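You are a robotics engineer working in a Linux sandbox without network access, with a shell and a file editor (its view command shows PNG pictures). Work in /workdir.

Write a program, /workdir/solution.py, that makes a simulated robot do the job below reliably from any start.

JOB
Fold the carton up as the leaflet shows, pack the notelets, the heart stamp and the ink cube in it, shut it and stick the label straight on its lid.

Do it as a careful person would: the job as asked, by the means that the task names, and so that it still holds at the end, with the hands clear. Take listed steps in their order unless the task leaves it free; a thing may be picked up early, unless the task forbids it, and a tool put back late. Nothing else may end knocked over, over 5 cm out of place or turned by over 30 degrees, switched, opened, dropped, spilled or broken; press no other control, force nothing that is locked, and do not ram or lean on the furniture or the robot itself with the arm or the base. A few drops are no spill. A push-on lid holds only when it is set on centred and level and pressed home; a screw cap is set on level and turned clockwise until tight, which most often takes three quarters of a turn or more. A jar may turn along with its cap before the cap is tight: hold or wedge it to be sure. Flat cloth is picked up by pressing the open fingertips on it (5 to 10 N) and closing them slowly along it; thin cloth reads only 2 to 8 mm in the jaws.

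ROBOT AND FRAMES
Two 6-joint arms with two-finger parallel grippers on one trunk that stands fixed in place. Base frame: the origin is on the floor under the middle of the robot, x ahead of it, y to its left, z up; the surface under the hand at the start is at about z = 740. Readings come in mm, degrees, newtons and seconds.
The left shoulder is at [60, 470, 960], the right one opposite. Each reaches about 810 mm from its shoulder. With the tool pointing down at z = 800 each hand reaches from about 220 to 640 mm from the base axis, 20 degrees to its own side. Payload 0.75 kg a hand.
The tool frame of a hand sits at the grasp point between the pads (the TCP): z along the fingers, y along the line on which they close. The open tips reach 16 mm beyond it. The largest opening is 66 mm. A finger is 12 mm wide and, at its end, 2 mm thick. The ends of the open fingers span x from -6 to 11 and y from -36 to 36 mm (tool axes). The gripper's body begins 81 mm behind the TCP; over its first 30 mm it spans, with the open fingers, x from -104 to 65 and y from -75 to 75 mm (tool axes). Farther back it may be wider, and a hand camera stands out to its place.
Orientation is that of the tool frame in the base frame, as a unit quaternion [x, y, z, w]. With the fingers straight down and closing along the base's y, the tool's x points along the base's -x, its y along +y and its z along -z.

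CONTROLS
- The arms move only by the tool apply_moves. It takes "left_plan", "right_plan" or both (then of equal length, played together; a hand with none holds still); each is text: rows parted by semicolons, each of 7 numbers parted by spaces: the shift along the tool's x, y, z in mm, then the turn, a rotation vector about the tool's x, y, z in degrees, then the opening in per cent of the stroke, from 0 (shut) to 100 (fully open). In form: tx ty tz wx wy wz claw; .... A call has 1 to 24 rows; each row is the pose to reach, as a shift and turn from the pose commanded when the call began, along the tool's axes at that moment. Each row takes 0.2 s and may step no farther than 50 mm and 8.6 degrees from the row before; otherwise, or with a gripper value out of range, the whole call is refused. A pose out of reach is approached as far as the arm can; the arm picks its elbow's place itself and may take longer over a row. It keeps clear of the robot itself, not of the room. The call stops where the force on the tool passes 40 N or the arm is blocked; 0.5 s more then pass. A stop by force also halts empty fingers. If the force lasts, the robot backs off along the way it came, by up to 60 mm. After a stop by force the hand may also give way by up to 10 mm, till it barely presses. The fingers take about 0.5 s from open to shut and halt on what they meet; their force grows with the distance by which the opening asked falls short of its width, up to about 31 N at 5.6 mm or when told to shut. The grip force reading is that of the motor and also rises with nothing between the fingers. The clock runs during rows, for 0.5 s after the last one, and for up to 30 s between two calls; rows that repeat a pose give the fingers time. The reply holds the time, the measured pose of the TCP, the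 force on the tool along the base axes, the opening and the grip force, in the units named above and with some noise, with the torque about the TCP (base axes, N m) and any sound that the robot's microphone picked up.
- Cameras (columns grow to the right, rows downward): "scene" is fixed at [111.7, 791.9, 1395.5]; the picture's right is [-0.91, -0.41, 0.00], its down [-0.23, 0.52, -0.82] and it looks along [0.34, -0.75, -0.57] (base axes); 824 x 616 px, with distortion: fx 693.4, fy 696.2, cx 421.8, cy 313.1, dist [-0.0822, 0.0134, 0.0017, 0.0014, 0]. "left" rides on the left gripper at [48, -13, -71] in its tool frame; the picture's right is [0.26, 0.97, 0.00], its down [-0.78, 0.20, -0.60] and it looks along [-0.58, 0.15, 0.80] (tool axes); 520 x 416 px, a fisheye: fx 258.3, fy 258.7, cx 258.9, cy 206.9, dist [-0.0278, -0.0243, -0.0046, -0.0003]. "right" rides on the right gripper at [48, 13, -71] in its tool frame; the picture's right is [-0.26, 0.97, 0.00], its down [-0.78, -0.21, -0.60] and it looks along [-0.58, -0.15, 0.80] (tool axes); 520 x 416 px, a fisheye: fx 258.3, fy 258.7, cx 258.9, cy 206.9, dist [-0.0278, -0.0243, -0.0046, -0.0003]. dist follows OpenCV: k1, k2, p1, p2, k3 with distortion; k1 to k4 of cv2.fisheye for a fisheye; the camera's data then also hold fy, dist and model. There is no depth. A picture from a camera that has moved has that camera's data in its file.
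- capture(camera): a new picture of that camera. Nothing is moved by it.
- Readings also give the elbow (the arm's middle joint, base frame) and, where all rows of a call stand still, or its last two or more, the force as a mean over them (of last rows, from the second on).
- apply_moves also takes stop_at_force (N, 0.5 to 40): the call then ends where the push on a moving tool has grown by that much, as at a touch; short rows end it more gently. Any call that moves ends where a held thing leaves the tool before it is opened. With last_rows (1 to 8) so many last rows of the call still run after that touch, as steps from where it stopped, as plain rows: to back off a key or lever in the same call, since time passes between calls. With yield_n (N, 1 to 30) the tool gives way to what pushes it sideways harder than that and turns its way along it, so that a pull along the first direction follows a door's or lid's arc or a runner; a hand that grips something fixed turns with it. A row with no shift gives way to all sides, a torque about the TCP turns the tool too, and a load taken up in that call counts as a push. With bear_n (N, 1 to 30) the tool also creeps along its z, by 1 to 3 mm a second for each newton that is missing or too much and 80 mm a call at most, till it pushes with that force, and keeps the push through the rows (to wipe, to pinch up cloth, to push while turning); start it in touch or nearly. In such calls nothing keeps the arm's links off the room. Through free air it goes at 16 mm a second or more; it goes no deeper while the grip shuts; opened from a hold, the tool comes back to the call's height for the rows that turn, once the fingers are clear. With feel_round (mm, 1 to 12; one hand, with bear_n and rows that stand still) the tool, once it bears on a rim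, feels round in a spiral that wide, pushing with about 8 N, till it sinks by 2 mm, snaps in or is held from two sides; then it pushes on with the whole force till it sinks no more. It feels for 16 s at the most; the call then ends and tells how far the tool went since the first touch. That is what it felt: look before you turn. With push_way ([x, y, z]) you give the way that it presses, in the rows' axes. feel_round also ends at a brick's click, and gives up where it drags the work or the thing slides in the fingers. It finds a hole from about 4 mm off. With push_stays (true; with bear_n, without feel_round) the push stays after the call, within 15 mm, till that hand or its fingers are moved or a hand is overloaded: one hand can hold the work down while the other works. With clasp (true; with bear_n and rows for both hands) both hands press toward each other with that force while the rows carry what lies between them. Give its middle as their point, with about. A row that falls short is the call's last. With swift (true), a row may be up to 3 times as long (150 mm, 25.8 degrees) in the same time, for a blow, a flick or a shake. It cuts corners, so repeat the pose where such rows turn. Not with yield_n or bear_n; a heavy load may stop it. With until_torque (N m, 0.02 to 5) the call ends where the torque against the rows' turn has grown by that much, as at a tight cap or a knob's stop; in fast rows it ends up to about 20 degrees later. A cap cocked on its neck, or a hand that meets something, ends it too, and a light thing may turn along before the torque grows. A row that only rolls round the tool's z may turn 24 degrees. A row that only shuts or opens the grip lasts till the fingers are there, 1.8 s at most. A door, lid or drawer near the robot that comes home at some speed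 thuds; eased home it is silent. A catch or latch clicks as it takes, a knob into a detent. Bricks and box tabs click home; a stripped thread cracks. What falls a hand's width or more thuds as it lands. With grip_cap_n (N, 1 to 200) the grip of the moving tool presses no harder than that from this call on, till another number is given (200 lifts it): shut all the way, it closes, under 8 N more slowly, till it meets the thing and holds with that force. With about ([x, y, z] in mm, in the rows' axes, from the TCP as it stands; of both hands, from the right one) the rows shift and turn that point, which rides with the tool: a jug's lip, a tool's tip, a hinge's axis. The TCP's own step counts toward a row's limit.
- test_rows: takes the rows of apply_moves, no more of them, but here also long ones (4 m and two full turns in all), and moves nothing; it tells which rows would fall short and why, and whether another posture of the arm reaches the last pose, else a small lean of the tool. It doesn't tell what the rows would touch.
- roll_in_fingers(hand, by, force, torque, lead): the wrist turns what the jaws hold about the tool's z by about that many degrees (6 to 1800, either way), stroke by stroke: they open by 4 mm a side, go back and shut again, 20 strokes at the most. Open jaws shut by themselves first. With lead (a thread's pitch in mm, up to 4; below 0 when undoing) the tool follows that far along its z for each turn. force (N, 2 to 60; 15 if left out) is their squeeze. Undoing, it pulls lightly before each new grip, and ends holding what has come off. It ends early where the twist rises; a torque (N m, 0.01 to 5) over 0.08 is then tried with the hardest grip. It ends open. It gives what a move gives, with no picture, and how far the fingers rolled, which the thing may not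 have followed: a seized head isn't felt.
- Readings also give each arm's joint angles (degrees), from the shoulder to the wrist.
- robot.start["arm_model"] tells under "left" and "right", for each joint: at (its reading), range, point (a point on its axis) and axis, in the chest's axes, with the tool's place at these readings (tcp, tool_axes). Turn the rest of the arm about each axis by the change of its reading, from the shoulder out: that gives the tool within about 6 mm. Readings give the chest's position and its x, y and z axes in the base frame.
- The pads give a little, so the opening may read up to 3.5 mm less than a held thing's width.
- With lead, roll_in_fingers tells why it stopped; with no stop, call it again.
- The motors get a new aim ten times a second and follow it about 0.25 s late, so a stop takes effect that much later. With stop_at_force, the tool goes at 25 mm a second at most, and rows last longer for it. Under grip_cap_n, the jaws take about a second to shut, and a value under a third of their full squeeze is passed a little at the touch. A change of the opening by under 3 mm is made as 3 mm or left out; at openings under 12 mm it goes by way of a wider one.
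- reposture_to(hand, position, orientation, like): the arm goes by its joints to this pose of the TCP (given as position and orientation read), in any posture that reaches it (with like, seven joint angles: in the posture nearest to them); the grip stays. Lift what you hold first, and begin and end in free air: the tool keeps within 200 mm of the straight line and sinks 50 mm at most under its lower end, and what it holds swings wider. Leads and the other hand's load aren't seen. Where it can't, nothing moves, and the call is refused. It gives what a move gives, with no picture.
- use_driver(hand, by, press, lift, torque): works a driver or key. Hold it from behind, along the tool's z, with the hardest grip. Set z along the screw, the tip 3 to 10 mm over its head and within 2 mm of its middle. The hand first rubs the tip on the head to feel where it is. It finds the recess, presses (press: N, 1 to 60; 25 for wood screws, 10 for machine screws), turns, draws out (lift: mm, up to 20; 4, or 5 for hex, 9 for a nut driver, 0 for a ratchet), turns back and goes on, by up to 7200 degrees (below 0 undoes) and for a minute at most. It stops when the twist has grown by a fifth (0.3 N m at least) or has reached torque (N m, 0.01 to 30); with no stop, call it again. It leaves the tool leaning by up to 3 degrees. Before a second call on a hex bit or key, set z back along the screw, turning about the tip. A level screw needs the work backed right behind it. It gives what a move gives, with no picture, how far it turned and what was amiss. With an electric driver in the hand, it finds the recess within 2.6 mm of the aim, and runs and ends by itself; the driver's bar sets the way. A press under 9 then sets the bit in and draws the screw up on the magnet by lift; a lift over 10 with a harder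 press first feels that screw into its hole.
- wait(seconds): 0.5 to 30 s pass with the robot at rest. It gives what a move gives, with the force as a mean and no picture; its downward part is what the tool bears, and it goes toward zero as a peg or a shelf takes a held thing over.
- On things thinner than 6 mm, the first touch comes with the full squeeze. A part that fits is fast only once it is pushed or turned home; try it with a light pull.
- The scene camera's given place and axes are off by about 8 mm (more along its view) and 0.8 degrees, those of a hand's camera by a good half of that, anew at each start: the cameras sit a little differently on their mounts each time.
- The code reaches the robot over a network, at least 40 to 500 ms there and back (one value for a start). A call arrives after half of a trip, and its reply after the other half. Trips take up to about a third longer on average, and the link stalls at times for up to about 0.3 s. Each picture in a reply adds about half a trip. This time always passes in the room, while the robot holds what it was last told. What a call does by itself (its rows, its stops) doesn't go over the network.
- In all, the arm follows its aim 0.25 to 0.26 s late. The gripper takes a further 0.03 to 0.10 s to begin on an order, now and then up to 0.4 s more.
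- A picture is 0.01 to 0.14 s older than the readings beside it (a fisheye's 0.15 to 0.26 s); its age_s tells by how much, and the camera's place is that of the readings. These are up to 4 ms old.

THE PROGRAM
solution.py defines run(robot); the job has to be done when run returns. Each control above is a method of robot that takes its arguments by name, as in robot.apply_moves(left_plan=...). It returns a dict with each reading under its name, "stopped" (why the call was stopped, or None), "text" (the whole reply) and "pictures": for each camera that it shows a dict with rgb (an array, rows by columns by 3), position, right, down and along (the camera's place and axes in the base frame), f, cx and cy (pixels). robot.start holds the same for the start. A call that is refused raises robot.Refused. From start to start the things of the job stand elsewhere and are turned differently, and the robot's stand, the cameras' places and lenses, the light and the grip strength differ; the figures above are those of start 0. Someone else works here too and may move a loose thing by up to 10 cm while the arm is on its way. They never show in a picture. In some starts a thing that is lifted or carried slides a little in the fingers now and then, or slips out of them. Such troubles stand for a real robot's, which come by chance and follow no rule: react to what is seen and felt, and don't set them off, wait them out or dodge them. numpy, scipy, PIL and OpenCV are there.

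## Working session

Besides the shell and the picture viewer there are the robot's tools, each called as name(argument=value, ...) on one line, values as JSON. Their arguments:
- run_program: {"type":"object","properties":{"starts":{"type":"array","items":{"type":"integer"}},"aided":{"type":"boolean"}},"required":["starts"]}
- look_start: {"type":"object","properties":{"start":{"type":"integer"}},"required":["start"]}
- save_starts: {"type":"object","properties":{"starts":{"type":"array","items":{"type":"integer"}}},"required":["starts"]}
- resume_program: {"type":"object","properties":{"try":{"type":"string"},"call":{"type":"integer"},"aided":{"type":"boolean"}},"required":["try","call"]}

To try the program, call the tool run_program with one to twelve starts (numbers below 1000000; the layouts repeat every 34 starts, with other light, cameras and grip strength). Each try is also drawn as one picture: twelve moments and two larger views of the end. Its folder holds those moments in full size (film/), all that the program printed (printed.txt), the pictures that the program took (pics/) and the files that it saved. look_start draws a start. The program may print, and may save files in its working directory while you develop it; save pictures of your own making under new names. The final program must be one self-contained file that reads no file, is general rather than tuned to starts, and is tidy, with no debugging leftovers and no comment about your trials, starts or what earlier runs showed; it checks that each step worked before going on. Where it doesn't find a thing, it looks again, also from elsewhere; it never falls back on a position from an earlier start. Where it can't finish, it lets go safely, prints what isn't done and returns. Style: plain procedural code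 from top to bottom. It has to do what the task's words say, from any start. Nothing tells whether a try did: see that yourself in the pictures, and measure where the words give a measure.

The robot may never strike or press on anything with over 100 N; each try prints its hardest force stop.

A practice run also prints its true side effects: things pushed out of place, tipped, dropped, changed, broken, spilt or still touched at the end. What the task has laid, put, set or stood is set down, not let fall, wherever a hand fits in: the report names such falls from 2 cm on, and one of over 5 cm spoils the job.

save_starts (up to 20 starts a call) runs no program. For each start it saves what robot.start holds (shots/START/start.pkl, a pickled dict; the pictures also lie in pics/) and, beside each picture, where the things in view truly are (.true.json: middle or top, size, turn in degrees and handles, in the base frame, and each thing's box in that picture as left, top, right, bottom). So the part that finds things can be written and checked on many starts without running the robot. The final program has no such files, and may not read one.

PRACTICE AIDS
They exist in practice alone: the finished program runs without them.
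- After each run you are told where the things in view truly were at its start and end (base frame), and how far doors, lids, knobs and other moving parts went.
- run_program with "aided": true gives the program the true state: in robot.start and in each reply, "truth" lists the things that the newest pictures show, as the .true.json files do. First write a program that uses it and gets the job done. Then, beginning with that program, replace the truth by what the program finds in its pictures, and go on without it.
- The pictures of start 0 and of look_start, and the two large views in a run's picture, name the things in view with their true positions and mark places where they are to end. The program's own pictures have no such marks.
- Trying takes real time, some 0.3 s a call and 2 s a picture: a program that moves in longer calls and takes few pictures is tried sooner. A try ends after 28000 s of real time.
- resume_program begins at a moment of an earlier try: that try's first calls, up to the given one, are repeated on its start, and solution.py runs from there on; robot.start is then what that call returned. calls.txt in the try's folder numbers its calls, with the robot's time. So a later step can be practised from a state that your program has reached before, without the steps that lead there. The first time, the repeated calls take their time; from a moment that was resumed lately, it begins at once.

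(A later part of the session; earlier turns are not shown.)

run_program(starts=[79,81,90,94,73,76], aided=true)

```text
start 79: the program ran to its end; ended at 1231 s after 690 calls; force stops 0; side effects: none; picture: runs/076_start79/film.png
truly, at the start (base frame, mm): carton middle [362.0, 33.0, 741.0], turned -90.0 degrees; notelets middle [407.0, -319.0, 755.0], turned -87.0 degrees; carton inside top [366.0, 33.0, 742.0], turned -90.0 degrees; heart stamp middle [497.0, -330.0, 757.0], turned -98.0 degrees; ink cube middle [577.0, -316.0, 755.0], turned -85.0 degrees; label middle [378.0, 384.0, 815.0], turned -123.0 degrees; gift box parts board middle [492.0, -320.0, 743.0], turned -91.0 degrees; carton front wall middle [291.0, 33.0, 741.0], turned to 0.0 degrees (shut 90.0, open 0.0); carton left outer wall middle [362.0, 134.0, 741.0], turned to -0.0 degrees (shut 90.0, open 0.0); carton right inner wall middle [362.0, -122.0, 741.0], turned to -0.0 degrees (shut 90.0, open 0.0); carton left front ear middle [292.0, 126.0, 741.0], turned to -0.0 degrees (shut 90.0, open 0.0); carton left wall top middle [362.0, 162.0, 741.0], turned to -0.0 degrees (shut 90.0, open 0.0); carton back wall middle [433.0, 33.0, 741.0], turned to -0.0 degrees (shut 90.0, open 0.0); carton left back ear middle [431.0, 126.0, 741.0], turned to 0.0 degrees (shut 90.0, open 0.0); carton right wall top middle [362.0, -95.0, 741.0], turned to -0.0 degrees (shut 90.0, open 0.0); carton left inner wall middle [362.0, 188.0, 741.0], turned to -0.0 degrees (shut 90.0, open 0.0)
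truly, at the end (base frame, mm): carton inside top [336.0, 158.0, 742.0], turned -78.0 degrees; label middle [378.0, 384.0, 815.0], turned -123.0 degrees; label feeder middle [418.0, 358.0, 777.0], turned -123.0 degrees; carton left wall top middle [317.0, 229.0, 791.0], turned to 95.7 degrees (shut 90.0, open 0.0); carton left outer wall middle [317.0, 231.0, 766.0], turned to 89.5 degrees (shut 90.0, open 0.0); carton left lid wing middle [318.0, 223.0, 771.0], turned to 88.8 degrees (shut 90.0, open 0.0); carton lid middle [332.0, 157.0, 789.0], turned to 91.2 degrees (shut 90.0, open 0.0); carton front wall middle [287.0, 148.0, 766.0], turned to 89.1 degrees (shut 90.0, open 0.0); carton right wall top middle [347.0, 85.0, 791.0], turned to 90.5 degrees (shut 90.0, open 0.0); carton right lid wing middle [345.0, 90.0, 771.0], turned to 88.8 degrees (shut 90.0, open 0.0); carton right inner wall middle [346.0, 87.0, 767.0], turned to 88.7 degrees (shut 90.0, open 0.0); carton right outer wall middle [347.0, 82.0, 766.0], turned to 89.4 degrees (shut 90.0, open 0.0); gift box parts board middle [492.0, -320.0, 743.0], turned -91.0 degrees
truly, parts that move: carton front wall turns from 90 (shut) to 0 (open) degrees: 0 at the start, -2 to 157.8 on the way, 89.1 at the end; carton left outer wall turns from 90 (shut) to 0 (open) degrees: -0 at the start, -12.1 to 90.5 on the way, 89.5 at the end; carton right inner wall turns from 90 (shut) to 0 (open) degrees: -0 at the start, -0 to 106.3 on the way, 88.7 at the end; carton left front ear turns from 90 (shut) to 0 (open) degrees: -0 at the start, -43.4 to 141.1 on the way, 89.4 at the end; carton left wall top turns from 90 (shut) to 0 (open) degrees: -0 at the start, -2.5 to 97 on the way, 95.7 at the end; carton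 back wall turns from 90 (shut) to 0 (open) degrees: -0 at the start, -0 to 98.3 on the way, 91.4 at the end; carton left back ear turns from 90 (shut) to 0 (open) degrees: 0 at the start, -77.1 to 148 on the way, 89.4 at the end; carton right wall top turns from 90 (shut) to 0 (open) degrees: -0 at the start, -2.9 to 102.2 on the way, 90.5 at the end
ar call 212 t 354
#6 fold_flap left back ear call 227 t 390
#7 fold_flap right front ear call 241 t 421
#8 fold_flap right back ear call 265 t 466
   drag [407.  22. -82.] -> [404.  -8. -90.] r:wall cost 4
#9 raise_side right call 302 t 530
 [337] r q0.76 [401  -9 -93] e[-0.6 -4.1 -1.8] ro 48/nan ri -1/12
#10 raise_side left call 337 t 596
 [372] l q0.84 [395  -8 -90] e[-2.7 -2.3 -0.3] lo 45/nan li 4/12
#11 roll_side left call 372 t 665
 [374] l q0.85 [396  -8 -90] e[-2.2 -2.3 -0.1] lo 45/nan li 4/12
   NOTE 381 stopped stopped in row 4 (left hand): the held thing left the tool; the commanded pose is now the measured one
   NOTE 381 stopped in row 4 (left hand) the held thing left the tool; the commanded pose is now the measured one
 [392] l q0.86 [394  -8 -90] e[-3.  -2.  -0.8] lo 89/89 li 97/89
#12 roll_side right call 392 t 694
 [405] r q0.83 [393  -7 -90] e[-3.4 -2.9 -0.7] lbe 82/89 ro 46/nan ri 3/12
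 [422] r q0.81 [392  -8 -90] e[-2.8 -3.3 -0.3] lbe 82/89 rfe 82/89 ro 90/89 ri 63/87
#13 fold_flap right wing call 422 t 744
#14 fold_flap left wing call 447 t 796
 [470] l q0.80 [392  -7 -91] e[-3.  -2.4 -0.8] li -16/-17 lw 30/84 rfe 82/89 rbe 82/89
#15 fold_flap tuck call 481 t 870
   drag [392.  -7. -91.] -> [404.   8. -70.] l:side cost 4
#16 pack notelets call 518 t 940
   spot notelets 0.97 e[-4.4 -2.1  0. ]
   spot notelets 0.95 e[-4.5 -1.8  0. ]
   slid (15, 90, 180) [0.2 0.1 0. ] 0.75
#17 pack_cube call 547 t 984
   spot ink cube 0.90 e[-4.5 -3.   0.5]
   spot ink cube 0.88 e[-4.3 -2.9  0.5]
   slid (15, 90, 180) [ 0.4  0.2 -0. ] 0.80
#18 pack_cube call 574 t 1028
   spot heart stamp 0.96 e[-4.9 -2.5  0. ]
   spot heart stamp 0.96 e[-5.  -1.7  0. ]
   TRAVEL right spare 0 first 21 last 3
   slid (0, 90, 0) [ 2.9  1.1 -0. ] 0.75
#19 shut_lid call 597 t 1068
   drag [401.  10. -70.] -> [356.  40. -80.] l:side cost 4
   NOTE 624 stopped stopped in row 17 (left hand): the held thing left the tool; the commanded pose is now the measured one
   NOTE 624 stopped in row 17 (left hand) the held thing left the tool; the commanded pose is now the measured one
#20 stick_label call 641 t 1155
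   spot label 0.93 e[ 1.4 -2.4  0.2]
   drag [346.  47. -79.] -> [332. 152. -79.] l:lid cost 5
   no label 0.63 [660]
Trouble: the label is not where it was
   spot label 0.93 e[ 1.5 -2.5  0.2]
   no label 0.55 [675]
Trouble: the label is not where it was
   spot label 0.93 e[ 1.6 -2.3  0.2]
   no label 0.55 [690]
Trouble: the label is not where it was
end call 690 t 1231

start 81: the program ran to its end; ended at 1291 s after 736 calls; force stops 1, the hardest at 41 N; side effects: none; picture: runs/076_start81/film.png
truly, at the start (base frame, mm): carton middle [366.0, -27.0, 741.0], turned -68.0 degrees; notelets middle [302.0, -222.0, 757.0], turned -169.0 degrees; carton inside top [369.0, -26.0, 742.0], turned -68.0 degrees; heart stamp middle [303.0, -312.0, 758.0], turned -180.0 degrees; ink cube middle [328.0, -389.0, 756.0], turned -167.0 degrees; label middle [346.0, 416.0, 815.0], turned -120.0 degrees; gift box parts board middle [312.0, -306.0, 744.0], turned -173.0 degrees; carton right inner wall middle [423.0, -171.0, 741.0], turned to -0.0 degrees (shut 90.0, open 0.0); carton right wall top middle [413.0, -147.0, 741.0], turned to -0.0 degrees (shut 90.0, open 0.0); carton right front ear middle [336.0, -139.0, 741.0], turned to -0.1 degrees (shut 90.0, open 0.0); carton right outer wall middle [403.0, -121.0, 741.0], turned to -0.0 degrees (shut 90.0, open 0.0); carton left front ear middle [267.0, 33.0, 741.0], turned to -0.0 degrees (shut 90.0, open 0.0); carton left outer wall middle [328.0, 66.0, 741.0], turned to -0.0 degrees (shut 90.0, open 0.0); carton left wall top middle [318.0, 92.0, 741.0], turned to -0.0 degrees (shut 90.0, open 0.0); carton left inner wall middle [308.0, 116.0, 741.0], turned to -0.0 degrees (shut 90.0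, open 0.0); carton left back ear middle [396.0, 84.0, 741.0], turned to 0.0 degrees (shut 90.0, open 0.0)
truly, at the end (base frame, mm): carton inside top [324.0, 135.0, 742.0], turned -81.0 degrees; label middle [346.0, 416.0, 815.0], turned -120.0 degrees; label feeder middle [387.0, 392.0, 777.0], turned -120.0 degrees; carton left wall top middle [308.0, 207.0, 791.0], turned to 95.6 degrees (shut 90.0, open 0.0); carton left outer wall middle [308.0, 209.0, 766.0], turned to 89.5 degrees (shut 90.0, open 0.0); carton left lid wing middle [309.0, 201.0, 771.0], turned to 88.8 degrees (shut 90.0, open 0.0); carton lid middle [320.0, 134.0, 789.0], turned to 91.3 degrees (shut 90.0, open 0.0); carton back wall middle [365.0, 141.0, 766.0], turned to 91.3 degrees (shut 90.0, open 0.0); gift box parts board middle [311.0, -305.0, 743.0], turned -172.0 degrees; carton front wall middle [274.0, 127.0, 766.0], turned to 89.2 degrees (shut 90.0, open 0.0); carton right lid wing middle [330.0, 67.0, 771.0], turned to 88.8 degrees (shut 90.0, open 0.0); carton right wall top middle [331.0, 61.0, 791.0], turned to 89.5 degrees (shut 90.0, open 0.0); carton right inner wall middle [331.0, 64.0, 767.0], turned to 89.7 degrees (shut 90.0, open 0.0); carton right outer wall middle [332.0, 59.0, 766.0], turned to 89.4 degrees (shut 90.0, open 0.0)
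truly, parts that move: carton right inner wall turns from 90 (shut) to 0 (open) degrees: -0 at the start, -0 to 107 on the way, 89.7 at the end; carton right wall top turns from 90 (shut) to 0 (open) degrees: -0 at the start, -1 to 103 on the way, 89.5 at the end; carton right front ear turns from 90 (shut) to 0 (open) degrees: -0.1 at the start, -33.3 to 141.5 on the way, 89.4 at the end; carton right outer wall turns from 90 (shut) to 0 (open) degrees: -0 at the start, -10.7 to 90.5 on the way, 89.4 at the end; carton left front ear turns from 90 (shut) to 0 (open) degrees: -0 at the start, -34.5 to 141.8 on the way, 89.4 at the end; carton left outer wall turns from 90 (shut) to 0 (open) degrees: -0 at the start, -10.7 to 90.5 on the way, 89.5 at the end; carton left wall top turns from 90 (shut) to 0 (open) degrees: -0 at the start, -2.9 to 97.2 on the way, 95.6 at the end; carton left inner wall turns from 90 (shut) to 0 (open) degrees: -0 at the start, -0 to 106.6 on the way, 83.6 at the end
 row 1 (left hand): the force on the tool passed its limit at 41 N (the readings are from after the stop); the commanded pose is now the measured one
#3 set_back_wall call 189 t 330
   drag [ 445.   56. -101.] -> [404.  24. -80.] l:outer r:outer cost 4
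 [235] l q0.92 [403  25 -82] e[-1.9  5.9  0.5] ba 89/88 li -31/nan lbe -27/nan rbe -9/-29
#4 set_front_wall call 235 t 394
#5 fold_flap left front ear call 248 t 413
#6 fold_flap left back ear call 262 t 446
#7 fold_flap right front ear call 276 t 476
#8 fold_flap right back ear call 300 t 520
   drag [404.  23. -82.] -> [428. -40. -90.] r:wall cost 4
#9 raise_side right call 337 t 582
#10 raise_side left call 372 t 648
   drag [420. -38. -90.] -> [392.  -8. -90.] r:wall cost 4
#11 roll_side left call 423 t 744
 [425] l q0.85 [389 -10 -88] e[-0.2  5.1  0.9] lo 45/nan li 4/13 ri 4/11
 [440] l q0.85 [387 -11 -89] e[-2.   5.2  0.2] lo 89/89 li 97/88
#12 roll_side right call 440 t 769
   NOTE 460 stopped stopped in row 3 (right hand): the held thing left the tool; the commanded pose is now the measured one
   NOTE 460 stopped in row 3 (right hand) the held thing left the tool; the commanded pose is now the measured one
 [472] r q0.89 [385 -10 -89] e[-1.8  4.5  0.8] lbe 82/89 ro 90/89 ri 97/88
#13 fold_flap right wing call 472 t 821
#14 fold_flap left wing call 498 t 875
 [521] l q0.78 [386  -8 -90] e[-1.2  5.1  0.4] li -17/-17 lw 30/84 rfe 82/89 rbe 82/89
#15 fold_flap tuck call 532 t 950
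   drag [386.  -8. -90.] -> [392.  -8. -70.] r:wall cost 4
#16 pack notelets call 570 t 1019
   spot notelets 0.94 e[-0.3  3.8  0. ]
   spot notelets 0.95 e[-0.1  3.4  0. ]
   slid (10, 90, 180) [ 0.6  0.2 -0. ] 0.74
#17 pack_cube call 597 t 1062
   spot heart stamp 0.95 e[1.  4.1 0. ]
   spot heart stamp 0.95 e[1.4 3.8 0. ]
   slid (15, 90, 0) [ 2.4  0.8 -0. ] 0.93
#18 pack_cube call 620 t 1097
   spot ink cube 0.88 e[1.9 4.6 0.5]
   spot ink cube 0.86 e[2.2 4.  0.5]
   TRAVEL right spare 0 first 21 last 3
   slid (0, 90, 0) [0. 0. 0.] 0.59
#19 shut_lid call 645 t 1138
   drag [393.  -8. -71.] -> [356.  40. -80.] r:wall cost 4
#20 stick_label call 687 t 1218
   spot label 0.88 e[-5.6  4.8  0.2]
   drag [353.  46. -80.] -> [320. 136. -80.] l:lid cost 5
   no label 0.65 [706]
Trouble: the label is not where it was
   spot label 0.88 e[-5.6  5.   0.2]
   no label 0.61 [721]
Trouble: the label is not where it was
   spot label 0.88 e[-5.6  4.9  0.2]
   no label 0.66 [736]
Trouble: the label is not where it was
end call 736 t 1291

start 90: the program ran to its end; ended at 1013 s after 578 calls; force stops 0; side effects: stationery box is still touched; picture: runs/076_start90/film.png
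truly, at the start (base frame, mm): carton middle [246.0, -97.0, 741.0], turned -100.0 degrees; notelets middle [285.0, -418.0, 755.0], turned -120.0 degrees; carton inside top [250.0, -98.0, 742.0], turned -100.0 degrees; heart stamp middle [353.0, -477.0, 757.0], turned -131.0 degrees; ink cube middle [428.0, -509.0, 755.0], turned -118.0 degrees; label middle [311.0, 179.0, 815.0], turned -79.0 degrees; carton left outer wall middle [263.0, 2.0, 741.0], turned to -0.0 degrees (shut 90.0, open 0.0); carton left back ear middle [329.0, -17.0, 741.0], turned to 0.0 degrees (shut 90.0, open 0.0); carton left wall top middle [267.0, 29.0, 741.0], turned to -0.0 degrees (shut 90.0, open 0.0); carton back wall middle [316.0, -109.0, 741.0], turned to -0.0 degrees (shut 90.0, open 0.0); carton left inner wall middle [272.0, 55.0, 741.0], turned to -0.0 degrees (shut 90.0, open 0.0); carton left front ear middle [193.0, 6.0, 741.0], turned to -0.0 degrees (shut 90.0, open 0.0); carton left lid wing middle [400.0, -37.0, 741.0], turned to 0.0 degrees (shut 90.0, open 0.0); carton front wall middle [176.0, -86.0, 741.0], turned to 0.0 degrees (shut 90.0, open 0.0); carton lid middle [385.0, -121.0, 741.0], turned to -0.0 degrees (shut 90.0, open 0.0); carton right back ear middle [298.0, -201.0, 741.0], turned to 0.0 degrees (shut 90.0, open 0.0)
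truly, at the end (base frame, mm): carton middle [333.0, -37.0, 741.0], turned -130.0 degrees; notelets middle [285.0, -418.0, 755.0], turned -120.0 degrees; carton inside top [336.0, -40.0, 742.0], turned -130.0 degrees; heart stamp middle [353.0, -477.0, 757.0], turned -131.0 degrees; ink cube middle [428.0, -509.0, 755.0], turned -118.0 degrees; label middle [311.0, 179.0, 815.0], turned -79.0 degrees; carton front wall middle [297.0, -8.0, 766.0], turned to 89.2 degrees (shut 90.0, open 0.0); carton right front ear middle [264.0, -78.0, 764.0], turned to 85.5 degrees (shut 90.0, open 0.0); carton back wall middle [371.0, -69.0, 766.0], turned to 81.3 degrees (shut 90.0, open 0.0); carton right back ear middle [308.0, -114.0, 767.0], turned to 85.2 degrees (shut 90.0, open 0.0); carton right outer wall middle [273.0, -109.0, 759.0], turned to 46.0 degrees (shut 90.0, open 0.0); carton right wall top middle [261.0, -124.0, 779.0], turned to 1.2 degrees (shut 90.0, open 0.0); carton left front ear middle [360.0, 38.0, 764.0], turned to 84.5 degrees (shut 90.0, open 0.0); carton left back ear middle [404.0, 1.0, 767.0], turned to 85.3 degrees (shut 90.0, open 0.0); carton right inner wall middle [253.0, -133.0, 802.0], turned to 16.4 degrees (shut 90.0, open 0.0); carton lid middle [399.0, -93.0, 821.0], turned to -38.2 degrees (shut 90.0, open 0.0)
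truly, parts that move: carton left outer wall turns from 90 (shut) to 0 (open) degrees: -0 at the start, -13.1 to 14.4 on the way, 0.3 at the end; carton left back ear turns from 90 (shut) to 0 (open) degrees: 0 at the start, -70.9 to 148.5 on the way, 85.3 at the end; carton left wall top turns from 90 (shut) to 0 (open) degrees: -0 at the start, -0.8 to 3.9 on the way, 0.8 at the end; carton back wall turns from 90 (shut) to 0 (open) degrees: -0 at the start, -0.2 to 99.4 on the way, 81.3 at the end; carton left inner wall turns from 90 (shut) to 0 (open) degrees: -0 at the start, -0.3 to 6.2 on the way, 0.6 at the end; carton left front ear turns from 90 (shut) to 0 (open) degrees: -0 at the start, -49.4 to 145.1 on the way, 84.5 at the end; carton left lid wing turns from 90 (shut) to 0 (open) degrees: 0 at the start, 0 to 2.4 on the way, 0.9 at the end; carton front wall turns from 90 (shut) to 0 (open) degrees: 0 at the start, -2 to 159.6 on the way, 89.2 at the end
#0 survey call 0 t 0
   cal [8] misfit 0.3 [242.8 -98.  -99.7] e [-2.8 -0.6 -0.2]
   cal [14] misfit 0.4 [244.3 -99.3 -99.8] e [-1.3 -1.9 -0.3]
#1 raise_wall back call 48 t 81
   drag [ 244.  -99. -100.] -> [ 332. -184.  -70.] l:outer r:outer cost 4
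#2 raise_wall front call 115 t 209
   drag [ 330. -176.  -72.] -> [ 368. -184.  -60.] l:outer r:outer cost 4
 [153] r q0.93 [ 370 -185  -61] e[-2.7 -1.3 -0.1] fr 2/nan rfe 16/1
#3 set_back_wall call 191 t 361
   drag [ 374. -182.  -60.] -> [ 332. -120. -110.] l:outer r:outer cost 5
 [237] r q0.92 [ 338 -122 -104] e[-1.7 -2.8 -0.1] ba 91/90 li -32/nan lbe -9/-36 rbe -34/nan
#4 set_front_wall call 237 t 429
   drag [ 338. -122. -104.] -> [ 380.  -72. -120.] l:outer r:outer cost 4
#5 fold_flap left front ear call 278 t 482
   drag [ 381.  -72. -119.] -> [ 428.  -24. -110.] l:wall cost 6
#6 fold_flap left back ear call 316 t 548
   drag [ 421.  -22. -110.] -> [ 392.  -56. -120.] l:wall cost 1
   drag [ 392.  -55. -120.] -> [296. -88. -90.] l:wall cost 12
#7 fold_flap right front ear call 368 t 643
   drag [293. -87. -90.] -> [ 344. -120.  -80.] l:wall cost 4
#8 fold_flap right back ear call 407 t 713
#9 raise_side right call 421 t 743
   drag [ 345. -117.  -80.] -> [332. -88. -60.] l:wall cost 4
 [486] r q0.82 [335 -82 -62] e[-0.4 -0.2 -1.5] ro 45/nan ri -0/12
#10 raise_side left call 486 t 857
   drag [335. -82. -62.] -> [ 332.  -40. -130.] l:wall cost 5
   NOTE 501 stopped stopped in row 2 (left hand): the held thing left the tool; the commanded pose is now the measured one
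   NOTE 501 stopped in row 2 (left hand) the held thing left the tool; the commanded pose is now the measured one
   drag [ 296.  -65. -130.] -> [ 332.  -40. -130.] l:wall cost 7
   NOTE 529 right hand out of reach, approached as far as the arm can row 3 (row 3: the arm would meet the robot's body; short by 4.0 mm and 1.0 degrees)
Trouble: a pose was out of reach
   NOTE 546 right hand out of reach, approached as far as the arm can row 3 (row 3: the arm would meet the robot's body; short by 6.0 mm and 1.0 degrees)
Trouble: a pose was out of reach
   drag [ 325.  -46. -130.] -> [ 332.  -40. -130.] l:wall cost 2
   NOTE 578 right hand out of reach, approached as far as the arm can row 4 (row 4: the arm would meet the robot's body; short by 3.0 mm and 1.0 degrees)
Trouble: a pose was out of reach
end call 578 t 1013

start 94: the program ran to its end; ended at 1216 s after 714 calls; force stops 0; side effects: none; picture: runs/076_start94/film.png
truly, at the start (base frame, mm): carton middle [403.0, 61.0, 741.0], turned -115.0 degrees; notelets middle [562.0, -296.0, 755.0], turned -90.0 degrees; carton inside top [407.0, 59.0, 742.0], turned -115.0 degrees; heart stamp middle [651.0, -312.0, 757.0], turned -101.0 degrees; ink cube middle [732.0, -303.0, 755.0], turned -88.0 degrees; label middle [477.0, 402.0, 815.0], turned -92.0 degrees; carton right inner wall middle [337.0, -79.0, 741.0], turned to -0.0 degrees (shut 90.0, open 0.0); carton right wall top middle [348.0, -55.0, 741.0], turned to -0.0 degrees (shut 90.0, open 0.0); carton right outer wall middle [360.0, -31.0, 741.0], turned to -0.0 degrees (shut 90.0, open 0.0); carton right back ear middle [426.0, -53.0, 741.0], turned to 0.0 degrees (shut 90.0, open 0.0); carton right front ear middle [301.0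, 6.0, 741.0], turned to -0.0 degrees (shut 90.0, open 0.0); carton right lid wing middle [495.0, -77.0, 741.0], turned to 0.0 degrees (shut 90.0, open 0.0); carton front wall middle [339.0, 91.0, 741.0], turned to 0.0 degrees (shut 90.0, open 0.0); carton left front ear middle [380.0, 174.0, 741.0], turned to -0.0 degrees (shut 90.0, open 0.0); carton back wall middle [467.0, 30.0, 741.0], turned to -0.0 degrees (shut 90.0, open 0.0); carton lid middle [531.0, 1.0, 741.0], turned to -0.0 degrees (shut 90.0, open 0.0)
truly, at the end (base frame, mm): carton inside top [379.0, 117.0, 742.0], turned -66.0 degrees; label middle [477.0, 402.0, 815.0], turned -92.0 degrees; label feeder middle [525.0, 400.0, 777.0], turned -92.0 degrees; carton left wall top middle [345.0, 183.0, 791.0], turned to 95.6 degrees (shut 90.0, open 0.0); carton left outer wall middle [344.0, 185.0, 766.0], turned to 89.5 degrees (shut 90.0, open 0.0); carton left inner wall middle [346.0, 180.0, 766.0], turned to 83.5 degrees (shut 90.0, open 0.0); carton left lid wing middle [347.0, 178.0, 771.0], turned to 88.8 degrees (shut 90.0, open 0.0); carton back wall middle [416.0, 134.0, 766.0], turned to 91.1 degrees (shut 90.0, open 0.0); carton lid middle [375.0, 116.0, 789.0], turned to 91.5 degrees (shut 90.0, open 0.0); carton tuck flap middle [334.0, 98.0, 765.0], turned to 88.0 degrees (shut 90.0, open 0.0); carton front wall middle [333.0, 97.0, 766.0], turned to 89.3 degrees (shut 90.0, open 0.0); carton right wall top middle [405.0, 48.0, 791.0], turned to 87.5 degrees (shut 90.0, open 0.0); carton right lid wing middle [402.0, 53.0, 771.0], turned to 88.8 degrees (shut 90.0, open 0.0); carton right inner wall middle [404.0, 51.0, 767.0], turned to 91.6 degrees (shut 90.0, open 0.0); carton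 right outer wall middle [406.0, 46.0, 766.0], turned to 89.4 degrees (shut 90.0, open 0.0); gift box leaflet middle [805.0, 180.0, 873.0], turned -84.0 degrees
truly, parts that move: carton right inner wall turns from 90 (shut) to 0 (open) degrees: -0 at the start, -0 to 106.7 on the way, 91.6 at the end; carton right wall top turns from 90 (shut) to 0 (open) degrees: -0 at the start, -2.8 to 103.3 on the way, 87.5 at the end; carton right outer wall turns from 90 (shut) to 0 (open) degrees: -0 at the start, -10.9 to 90.5 on the way, 89.4 at the end; carton right back ear turns from 90 (shut) to 0 (open) degrees: 0 at the start, -76.5 to 147.6 on the way, 89.4 at the end; carton right front ear turns from 90 (shut) to 0 (open) degrees: -0 at the start, -34 to 144.1 on the way, 89.4 at the end; carton right lid wing turns from 90 (shut) to 0 (open) degrees: 0 at the start, -1 to 144.9 on the way, 88.8 at the end; carton front wall turns from 90 (shut) to 0 (open) degrees: 0 at the start, -1.4 to 155.5 on the way, 89.3 at the end; carton left front ear turns from 90 (shut) to 0 (open) degrees: -0 at the start, -33.1 to 141.8 on the way, 89.4 at the end
 4
#3 set_back_wall call 167 t 286
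   drag [416. -91. -79.] -> [ 416.  -40. -100.] l:outer r:outer cost 4
#4 set_front_wall call 213 t 347
#5 fold_flap left front ear call 226 t 365
#6 fold_flap left back ear call 250 t 409
   drag [416. -44. -96.] -> [392.   8. -90.] l:wall cost 4
#7 fold_flap right front ear call 287 t 470
#8 fold_flap right back ear call 310 t 512
#9 raise_side right call 324 t 541
 [359] r q0.91 [389   8 -92] e[ 4.7 -6.8 -1.1] ro 47/nan ri 2/12
#10 raise_side left call 359 t 605
#11 roll_side left call 394 t 671
   NOTE 402 stopped stopped in row 4 (left hand): the held thing left the tool; the commanded pose is now the measured one
   NOTE 402 stopped in row 4 (left hand) the held thing left the tool; the commanded pose is now the measured one
#12 roll_side right call 413 t 697
 [426] r q0.88 [382   8 -90] e[ 3.2 -6.8 -0.5] lfe 80/89 ro 47/nan ri 3/12
 [443] r q0.89 [381   8 -90] e[ 3.5 -7.2 -0.7] lfe 80/89 ro 90/89 ri 63/90
#13 fold_flap right wing call 443 t 746
   drag [381.   8. -90.] -> [368.  -8. -90.] l:wall cost 3
#14 fold_flap left wing call 484 t 821
 [507] l q0.80 [368 -10 -91] e[ 3.5 -4.7 -0.7] li -17/-17 lw 30/83 rfe 82/89 rbe 81/89
#15 fold_flap tuck call 518 t 893
   drag [368. -10. -91.] -> [380.   8. -70.] l:side cost 4
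#16 pack notelets call 555 t 962
   spot notelets 0.96 e[-0.6 -7.2  0. ]
   spot notelets 0.94 e[ 0.9 -7.9  0. ]
   slid (10, 90, 180) [-0.9 -0.3 -0. ] 0.83
#17 pack_cube call 583 t 1005
   spot ink cube 0.90 e[-2.9 -9.3  0.5]
   spot ink cube 0.89 e[-0.5 -9.8  0.5]
   TRAVEL right spare 0 first 19 last -5
   slid (35, 90, 0) [-0.7 -0.2  0. ] 0.75
#18 pack_cube call 610 t 1048
   spot heart stamp 0.93 e[-1.2 -8.2  0. ]
   spot heart stamp 0.93 e[ 1.  -9.4  0. ]
   TRAVEL right spare 0 first 21 last -1
   slid (5, 90, 0) [-1.5 -0.6 -0. ] 0.87
#19 shut_lid call 636 t 1090
   NOTE 650 stopped stopped in row 9 (left hand): the held thing left the tool; the commanded pose is now the measured one
   NOTE 650 stopped in row 9 (left hand) the held thing left the tool; the commanded pose is now the measured one
#20 stick_label call 665 t 1148
   spot label 0.94 e[ 8.8 -7.4  0.2]
   drag [363.   9. -67.] -> [380. 104. -67.] l:lid cost 4
   no label 0.72 [684]
Trouble: the label is not where it was
   spot label 0.93 e[ 8.6 -7.5  0.2]
   no label 0.71 [699]
Trouble: the label is not where it was
   spot label 0.94 e[ 8.9 -7.6  0.2]
   no label 0.69 [714]
Trouble: the label is not where it was
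end call 714 t 1216

start 73: the program ran to its end; ended at 752 s after 367 calls; force stops 0; side effects: stationery box left inner is still touched; picture: runs/076_start73/film.png
truly, at the start (base frame, mm): carton middle [313.0, -90.0, 741.0], turned -58.0 degrees; notelets middle [290.0, -366.0, 755.0], turned -97.0 degrees; carton inside top [317.0, -88.0, 742.0], turned -58.0 degrees; heart stamp middle [376.0, -393.0, 757.0], turned -108.0 degrees; ink cube middle [458.0, -393.0, 755.0], turned -95.0 degrees; label middle [315.0, 208.0, 815.0], turned -99.0 degrees; carton left outer wall middle [260.0, -4.0, 741.0], turned to -0.0 degrees (shut 90.0, open 0.0); carton left wall top middle [246.0, 19.0, 741.0], turned to -0.0 degrees (shut 90.0, open 0.0); carton left front ear middle [206.0, -47.0, 741.0], turned to -0.0 degrees (shut 90.0, open 0.0); carton left back ear middle [323.0, 25.0, 741.0], turned to 0.0 degrees (shut 90.0, open 0.0); carton front wall middle [253.0, -127.0, 741.0], turned to 0.0 degrees (shut 90.0, open 0.0); carton back wall middle [374.0, -53.0, 741.0], turned to -0.0 degrees (shut 90.0, open 0.0); carton left inner wall middle [232.0, 42.0, 741.0], turned to -0.0 degrees (shut 90.0, open 0.0); carton left lid wing middle [389.0, 58.0, 741.0], turned to 0.0 degrees (shut 90.0, open 0.0); gift box parts board middle [373.0, -382.0, 743.0], turned -101.0 degrees; carton right outer wall middle [367.0, -176.0, 741.0], turned to -0.0 degrees (shut 90.0, open 0.0)
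truly, at the end (base frame, mm): carton middle [406.0, -105.0, 741.0], turned -72.0 degrees; notelets middle [290.0, -366.0, 755.0], turned -97.0 degrees; carton inside top [409.0, -104.0, 742.0], turned -72.0 degrees; heart stamp middle [376.0, -393.0, 757.0], turned -108.0 degrees; ink cube middle [458.0, -393.0, 755.0], turned -95.0 degrees; label middle [315.0, 208.0, 815.0], turned -99.0 degrees; carton left inner wall middle [357.0, 42.0, 741.0], turned to 1.1 degrees (shut 90.0, open 0.0); carton left wall top middle [365.0, 16.0, 741.0], turned to -1.0 degrees (shut 90.0, open 0.0); carton left outer wall middle [374.0, -9.0, 741.0], turned to -0.1 degrees (shut 90.0, open 0.0); carton left back ear middle [434.0, 2.0, 758.0], turned to -0.8 degrees (shut 90.0, open 0.0); carton right front ear middle [369.0, -215.0, 741.0], turned to -0.1 degrees (shut 90.0, open 0.0); carton left front ear middle [311.0, -39.0, 741.0], turned to 0.7 degrees (shut 90.0, open 0.0); carton right wall top middle [446.0, -227.0, 741.0], turned to -0.5 degrees (shut 90.0, open 0.0); carton right outer wall middle [437.0, -201.0, 741.0], turned to 0.1 degrees (shut 90.0, open 0.0); carton right inner wall middle [454.0, -252.0, 741.0], turned to 0.4 degrees (shut 90.0, open 0.0); carton left lid wing middle [481.0, 10.0, 814.0], turned to 0.6 degrees (shut 90.0, open 0.0)
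truly, parts that move: carton left outer wall turns from 90 (shut) to 0 (open) degrees: -0 at the start, -3.3 to 2.5 on the way, -0.1 at the end; carton left wall top turns from 90 (shut) to 0 (open) degrees: -0 at the start, -1 to 1.4 on the way, -1 at the end; carton left front ear turns from 90 (shut) to 0 (open) degrees: -0 at the start, -0 to 2.3 on the way, 0.7 at the end; carton left back ear turns from 90 (shut) to 0 (open) degrees: 0 at the start, -1.4 to 0.6 on the way, -0.8 at the end; carton front wall turns from 90 (shut) to 0 (open) degrees: 0 at the start, -0.2 to 0.2 on the way, -0.2 at the end; carton back wall turns from 90 (shut) to 0 (open) degrees: -0 at the start, -0 to 53.1 on the way, 49.6 at the end; carton left inner wall turns from 90 (shut) to 0 (open) degrees: -0 at the start, -0 to 1.8 on the way, 1.1 at the end; carton left lid wing turns from 90 (shut) to 0 (open) degrees: 0 at the start, 0 to 1 on the way, 0.6 at the end
#0 survey call 0 t 0
   cal [8] misfit 0.4 [313.8 -92.4 -59. ] e [ 0.8 -2.4 -0.9]
   cal [14] misfit 0.5 [314.2 -91.7 -58.8] e [ 1.2 -1.7 -0.7]
#1 raise_wall back call 48 t 83
   drag [314. -92. -59.] -> [308. -72. -80.] l:outer r:outer cost 7
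#2 raise_wall front call 115 t 216
   drag [303. -73. -79.] -> [ 416. -120.  -70.] l:outer r:outer cost 4
 [153] r q0.94 [ 412 -117  -71] e[ 1.1 -2.8 -0.5] fr 0/-0 rfe 15/0
 [175] r q0.94 [ 411 -117  -71] e[ 0.9 -2.9 -0.5] fr 1/-0 rfe 16/1
 [197] r q0.94 [ 411 -116  -71] e[ 0.9 -2.7 -0.9] fr 0/-0 rfe 14/1
Trouble: the front wall does not stay up
 [233] r q0.94 [ 408 -115  -72] e[ 1.1 -2.9 -0.7] fr -0/-0 rfe 17/0
 [255] r q0.94 [ 408 -114  -72] e[ 1.2 -2.5 -0.7] fr -1/-0 rfe 15/0
 [277] r q0.93 [ 407 -114  -72] e[ 0.8 -2.7 -0.6] fr -1/-0 rfe 16/0
Trouble: the front wall does not stay up
 [313] r q0.94 [ 405 -113  -72] e[ 0.9 -2.9 -0.8] fr -1/-0 rfe 17/0
 [335] r q0.95 [ 405 -113  -72] e[ 0.9 -2.7 -0.4] fr -1/-0 rfe 16/0
 [357] r q0.94 [ 405 -113  -72] e[ 1.1 -2.7 -0.4] fr -1/-0 rfe 16/0
Trouble: the front wall does not stay up
end call 367 t 752

start 76: the program ran to its end; ended at 1663 s after 817 calls; force stops 0; side effects: stationery box right side is still touched; stationery box right inner is still touched; picture: runs/076_start76/film.png
truly, at the start (base frame, mm): carton middle [312.0, -17.0, 741.0], turned -61.0 degrees; notelets middle [337.0, -389.0, 755.0], turned -8.0 degrees; carton inside top [316.0, -15.0, 742.0], turned -61.0 degrees; heart stamp middle [365.0, -303.0, 758.0], turned -19.0 degrees; ink cube middle [367.0, -222.0, 757.0], turned -6.0 degrees; label middle [384.0, 374.0, 815.0], turned -121.0 degrees; gift box parts board middle [354.0, -306.0, 744.0], turned -12.0 degrees; carton right inner wall middle [388.0, -152.0, 741.0], turned to -0.0 degrees (shut 90.0, open 0.0); carton right wall top middle [375.0, -129.0, 741.0], turned to -0.0 degrees (shut 90.0, open 0.0); carton right front ear middle [298.0, -132.0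, 741.0], turned to 0.0 degrees (shut 90.0, open 0.0); carton right outer wall middle [362.0, -105.0, 741.0], turned to -0.1 degrees (shut 90.0, open 0.0); carton left outer wall middle [263.0, 71.0, 741.0], turned to 0.0 degrees (shut 90.0, open 0.0); carton left wall top middle [249.0, 95.0, 741.0], turned to -0.0 degrees (shut 90.0, open 0.0); carton right back ear middle [418.0, -64.0, 741.0], turned to -0.0 degrees (shut 90.0, open 0.0); carton left back ear middle [327.0, 98.0, 741.0], turned to 0.0 degrees (shut 90.0, open 0.0); carton left inner wall middle [236.0, 118.0, 741.0], turned to -0.0 degrees (shut 90.0, open 0.0)
truly, at the end (base frame, mm): carton middle [375.0, -13.0, 741.0], turned -92.0 degrees; notelets middle [336.0, -389.0, 755.0], turned -7.0 degrees; carton inside top [379.0, -13.0, 742.0], turned -92.0 degrees; heart stamp middle [363.0, -302.0, 757.0], turned -18.0 degrees; ink cube middle [364.0, -221.0, 755.0], turned -5.0 degrees; label middle [384.0, 374.0, 815.0], turned -121.0 degrees; carton right wall top middle [372.0, -87.0, 791.0], turned to 94.4 degrees (shut 90.0, open 0.0); carton right front ear middle [346.0, -86.0, 764.0], turned to 89.4 degrees (shut 90.0, open 0.0); carton right inner wall middle [372.0, -85.0, 766.0], turned to 86.1 degrees (shut 90.0, open 0.0); carton right outer wall middle [372.0, -89.0, 766.0], turned to 89.5 degrees (shut 90.0, open 0.0); carton right back ear middle [398.0, -88.0, 764.0], turned to 89.4 degrees (shut 90.0, open 0.0); carton front wall middle [329.0, -11.0, 766.0], turned to 89.9 degrees (shut 90.0, open 0.0); carton left lid wing middle [428.0, 54.0, 841.0], turned to 84.9 degrees (shut 90.0, open 0.0); carton right lid wing middle [423.0, -85.0, 840.0], turned to 83.7 degrees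 (shut 90.0, open 0.0); carton back wall middle [421.0, -15.0, 766.0], turned to 90.1 degrees (shut 90.0, open 0.0); carton tuck flap middle [473.0, -17.0, 890.0], turned to -5.4 degrees (shut 90.0, open 0.0)
truly, parts that move: carton right inner wall turns from 90 (shut) to 0 (open) degrees: -0 at the start, -0.1 to 106 on the way, 86.1 at the end; carton right wall top turns from 90 (shut) to 0 (open) degrees: -0 at the start, -2 to 102.6 on the way, 94.4 at the end; carton right front ear turns from 90 (shut) to 0 (open) degrees: 0 at the start, -48.8 to 136.5 on the way, 89.4 at the end; carton right outer wall turns from 90 (shut) to 0 (open) degrees: -0.1 at the start, -11.9 to 90.5 on the way, 89.5 at the end; carton left outer wall turns from 90 (shut) to 0 (open) degrees: 0 at the start, -12.1 to 90.5 on the way, 89.5 at the end; carton left wall top turns from 90 (shut) to 0 (open) degrees: -0 at the start, -2.3 to 99.1 on the way, 86 at the end; carton right back ear turns from 90 (shut) to 0 (open) degrees: -0 at the start, -74.4 to 146.7 on the way, 89.4 at the end; carton left back ear turns from 90 (shut) to 0 (open) degrees: 0 at the start, -74.4 to 148.4 on the way, 89.4 at the end
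2 -2.  -0.7] ba 91/91 li -33/nan lbe -36/nan rbe -9/-37
#4 set_front_wall call 353 t 664
#5 fold_flap left front ear call 366 t 686
#6 fold_flap left back ear call 381 t 724
#7 fold_flap right front ear call 395 t 758
#8 fold_flap right back ear call 419 t 808
   drag [424.  44. -80.] -> [ 356.   40. -100.] r:wall cost 5
#9 raise_side right call 456 t 880
   drag [ 354.   38. -100.] -> [320.  72. -90.] r:wall cost 4
 [520] r q0.93 [318  72 -91] e[-3.8 -2.4 -1.4] ro 44/nan ri 4/12
#10 raise_side left call 520 t 1003
   drag [318.  72. -91.] -> [ 344.   40. -120.] r:wall cost 4
 [558] l q0.84 [ 346   37 -120] e[-5.  -0.1 -0.7] lo -3/nan li 20/9 lw -1/25
#11 roll_side left call 570 t 1109
   NOTE 579 stopped stopped in row 4 (left hand): the held thing left the tool; the commanded pose is now the measured one
   NOTE 579 stopped in row 4 (left hand) the held thing left the tool; the commanded pose is now the measured one
   NOTE 581 stopped stopped (left hand): the held thing left the tool; the commanded pose is now the measured one
   NOTE 581 stopped (left hand) the held thing left the tool; the commanded pose is now the measured one
   NOTE 584 stopped stopped in row 4 (left hand): the held thing left the tool; the commanded pose is now the measured one
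   NOTE 584 stopped in row 4 (left hand) the held thing left the tool; the commanded pose is now the measured one
#12 roll_side right call 594 t 1146
   drag [ 344.   35. -119.] -> [404.  40. -80.] r:wall cost 4
 [621] r q0.95 [404  40 -81] e[-5.3 -1.9 -0.6] lfe 82/89 ro 43/nan ri 5/13
 [638] r q0.90 [403  41 -81] e[-5.1 -1.7 -0.1] lfe 82/89 ro 90/90 ri 63/85
#13 fold_flap right wing call 638 t 1230
   drag [403.  41. -81.] -> [368.  -8. -90.] l:side cost 4
#14 fold_flap left wing call 679 t 1324
 [702] l q0.79 [367 -14 -91] e[-6.1 -1.6 -0.5] li -17/-18 lw 32/85 rbe 82/89 rt 86/95
 [713] l q0.80 [367 -14 -91] e[-6.3 -1.3 -0.9] li -23/-25 lw 36/85 rbe 82/89 rt 86/95
Trouble: the left wing does not stay folded
 [730] l q0.82 [367 -14 -91] e[-6.3 -2.1 -1.2] li -23/nan lbe 80/89 lw 37/85 rt 85/94
 [761] l q0.82 [367 -15 -92] e[-6.2 -1.7 -0.9] li -23/-25 lw 36/85 rt 84/94
Trouble: the left wing does not stay folded
 [778] l q0.82 [367 -14 -92] e[-6.6 -1.5 -1.1] li -22/nan lbe 80/89 lw 37/85 rt 84/93
 [798] l q0.80 [368 -15 -93] e[-6.5 -2.4 -0.7] li -22/-25 lw 37/84 rt 84/94
 [809] l q0.81 [368 -15 -93] e[-6.8 -1.8 -0.5] li -24/-27 lw 37/85 rt 83/94
Trouble: the left wing does not stay folded
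end call 817 t 1662
```

```bash
cd /workdir/f; ls -la; wc -l a.py b.py c.py d.py e.py g.py dbg.py; ls ../runs | tail -20
```

```text
total 228
drwxr-xr-x 3 agent agent  4096 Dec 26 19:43 .
drwxr-xr-x 8 agent agent  4096 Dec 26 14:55 ..
-rw-r--r-- 1 agent agent 12207 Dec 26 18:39 a.py
-rwxr-xr-x 1 agent agent   890 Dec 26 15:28 allmock
-rwxr-xr-x 1 agent agent   213 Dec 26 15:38 b
-rw-r--r-- 1 agent agent  9812 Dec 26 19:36 b.py
-rw-r--r-- 1 agent agent 15369 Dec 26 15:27 c.py
-rw-r--r-- 1 agent agent  8986 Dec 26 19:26 d.py
-rw-r--r-- 1 agent agent  7343 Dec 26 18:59 dbg.py
-rw-r--r-- 1 agent agent 14852 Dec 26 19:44 e.py
-rw-r--r-- 1 agent agent  1668 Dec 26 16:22 fake.py
-rw-r--r-- 1 agent agent 33151 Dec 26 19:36 g.py
-rwxr-xr-x 1 agent agent   331 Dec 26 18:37 lg
-rw-r--r-- 1 agent agent   976 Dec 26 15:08 off.py
drwxr-xr-x 2 agent agent  4096 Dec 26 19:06 old
-rw-r--r-- 1 agent agent  1368 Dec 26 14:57 t1.py
-rw-r--r-- 1 agent agent  2143 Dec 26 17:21 t10.py
-rw-r--r-- 1 agent agent  1561 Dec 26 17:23 t11.py
-rw-r--r-- 1 agent agent   826 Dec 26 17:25 t12.py
-rw-r--r-- 1 agent agent   523 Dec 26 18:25 t13.py
-rw-r--r-- 1 agent agent   451 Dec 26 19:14 t14.py
-rw-r--r-- 1 agent agent  1074 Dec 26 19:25 t15.py
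-rw-r--r-- 1 agent agent   423 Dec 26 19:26 t16.py
-rw-r--r-- 1 agent agent   723 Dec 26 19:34 t17.py
-rw-r--r-- 1 agent agent   997 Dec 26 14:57 t2.py
-rw-r--r-- 1 agent agent  1581 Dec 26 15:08 t3.py
-rw-r--r-- 1 agent agent   891 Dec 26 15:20 t4.py
-rw-r--r-- 1 agent agent   471 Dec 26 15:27 t5.py
-rw-r--r-- 1 agent agent   688 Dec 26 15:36 t6.py
-rw-r--r-- 1 agent agent  1003 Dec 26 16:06 t7.py
-rw-r--r-- 1 agent agent   681 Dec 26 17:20 t8.py
-rw-r--r-- 1 agent agent  1369 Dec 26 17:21 t9.py
-rw-r--r-- 1 agent agent  2057 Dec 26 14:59 x1.py
-rw-r--r-- 1 agent agent   654 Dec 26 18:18 x2.py
-rw-r--r-- 1 agent agent   302 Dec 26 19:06 x3.py
-rw-r--r-- 1 agent agent   606 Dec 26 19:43 x4.py
   292 a.py
   227 b.py
   280 c.py
   163 d.py
   345 e.py
   736 g.py
   113 dbg.py
  2156 total
065_start65
066_start45
066_start47
066_start56
066_start65
067_start65
068_start65
069_start65
070_start65
071_start65
072_start65
073_start65
074_start65
075_start65
076_start73
076_start76
076_start79
076_start81
076_start90
076_start94
```

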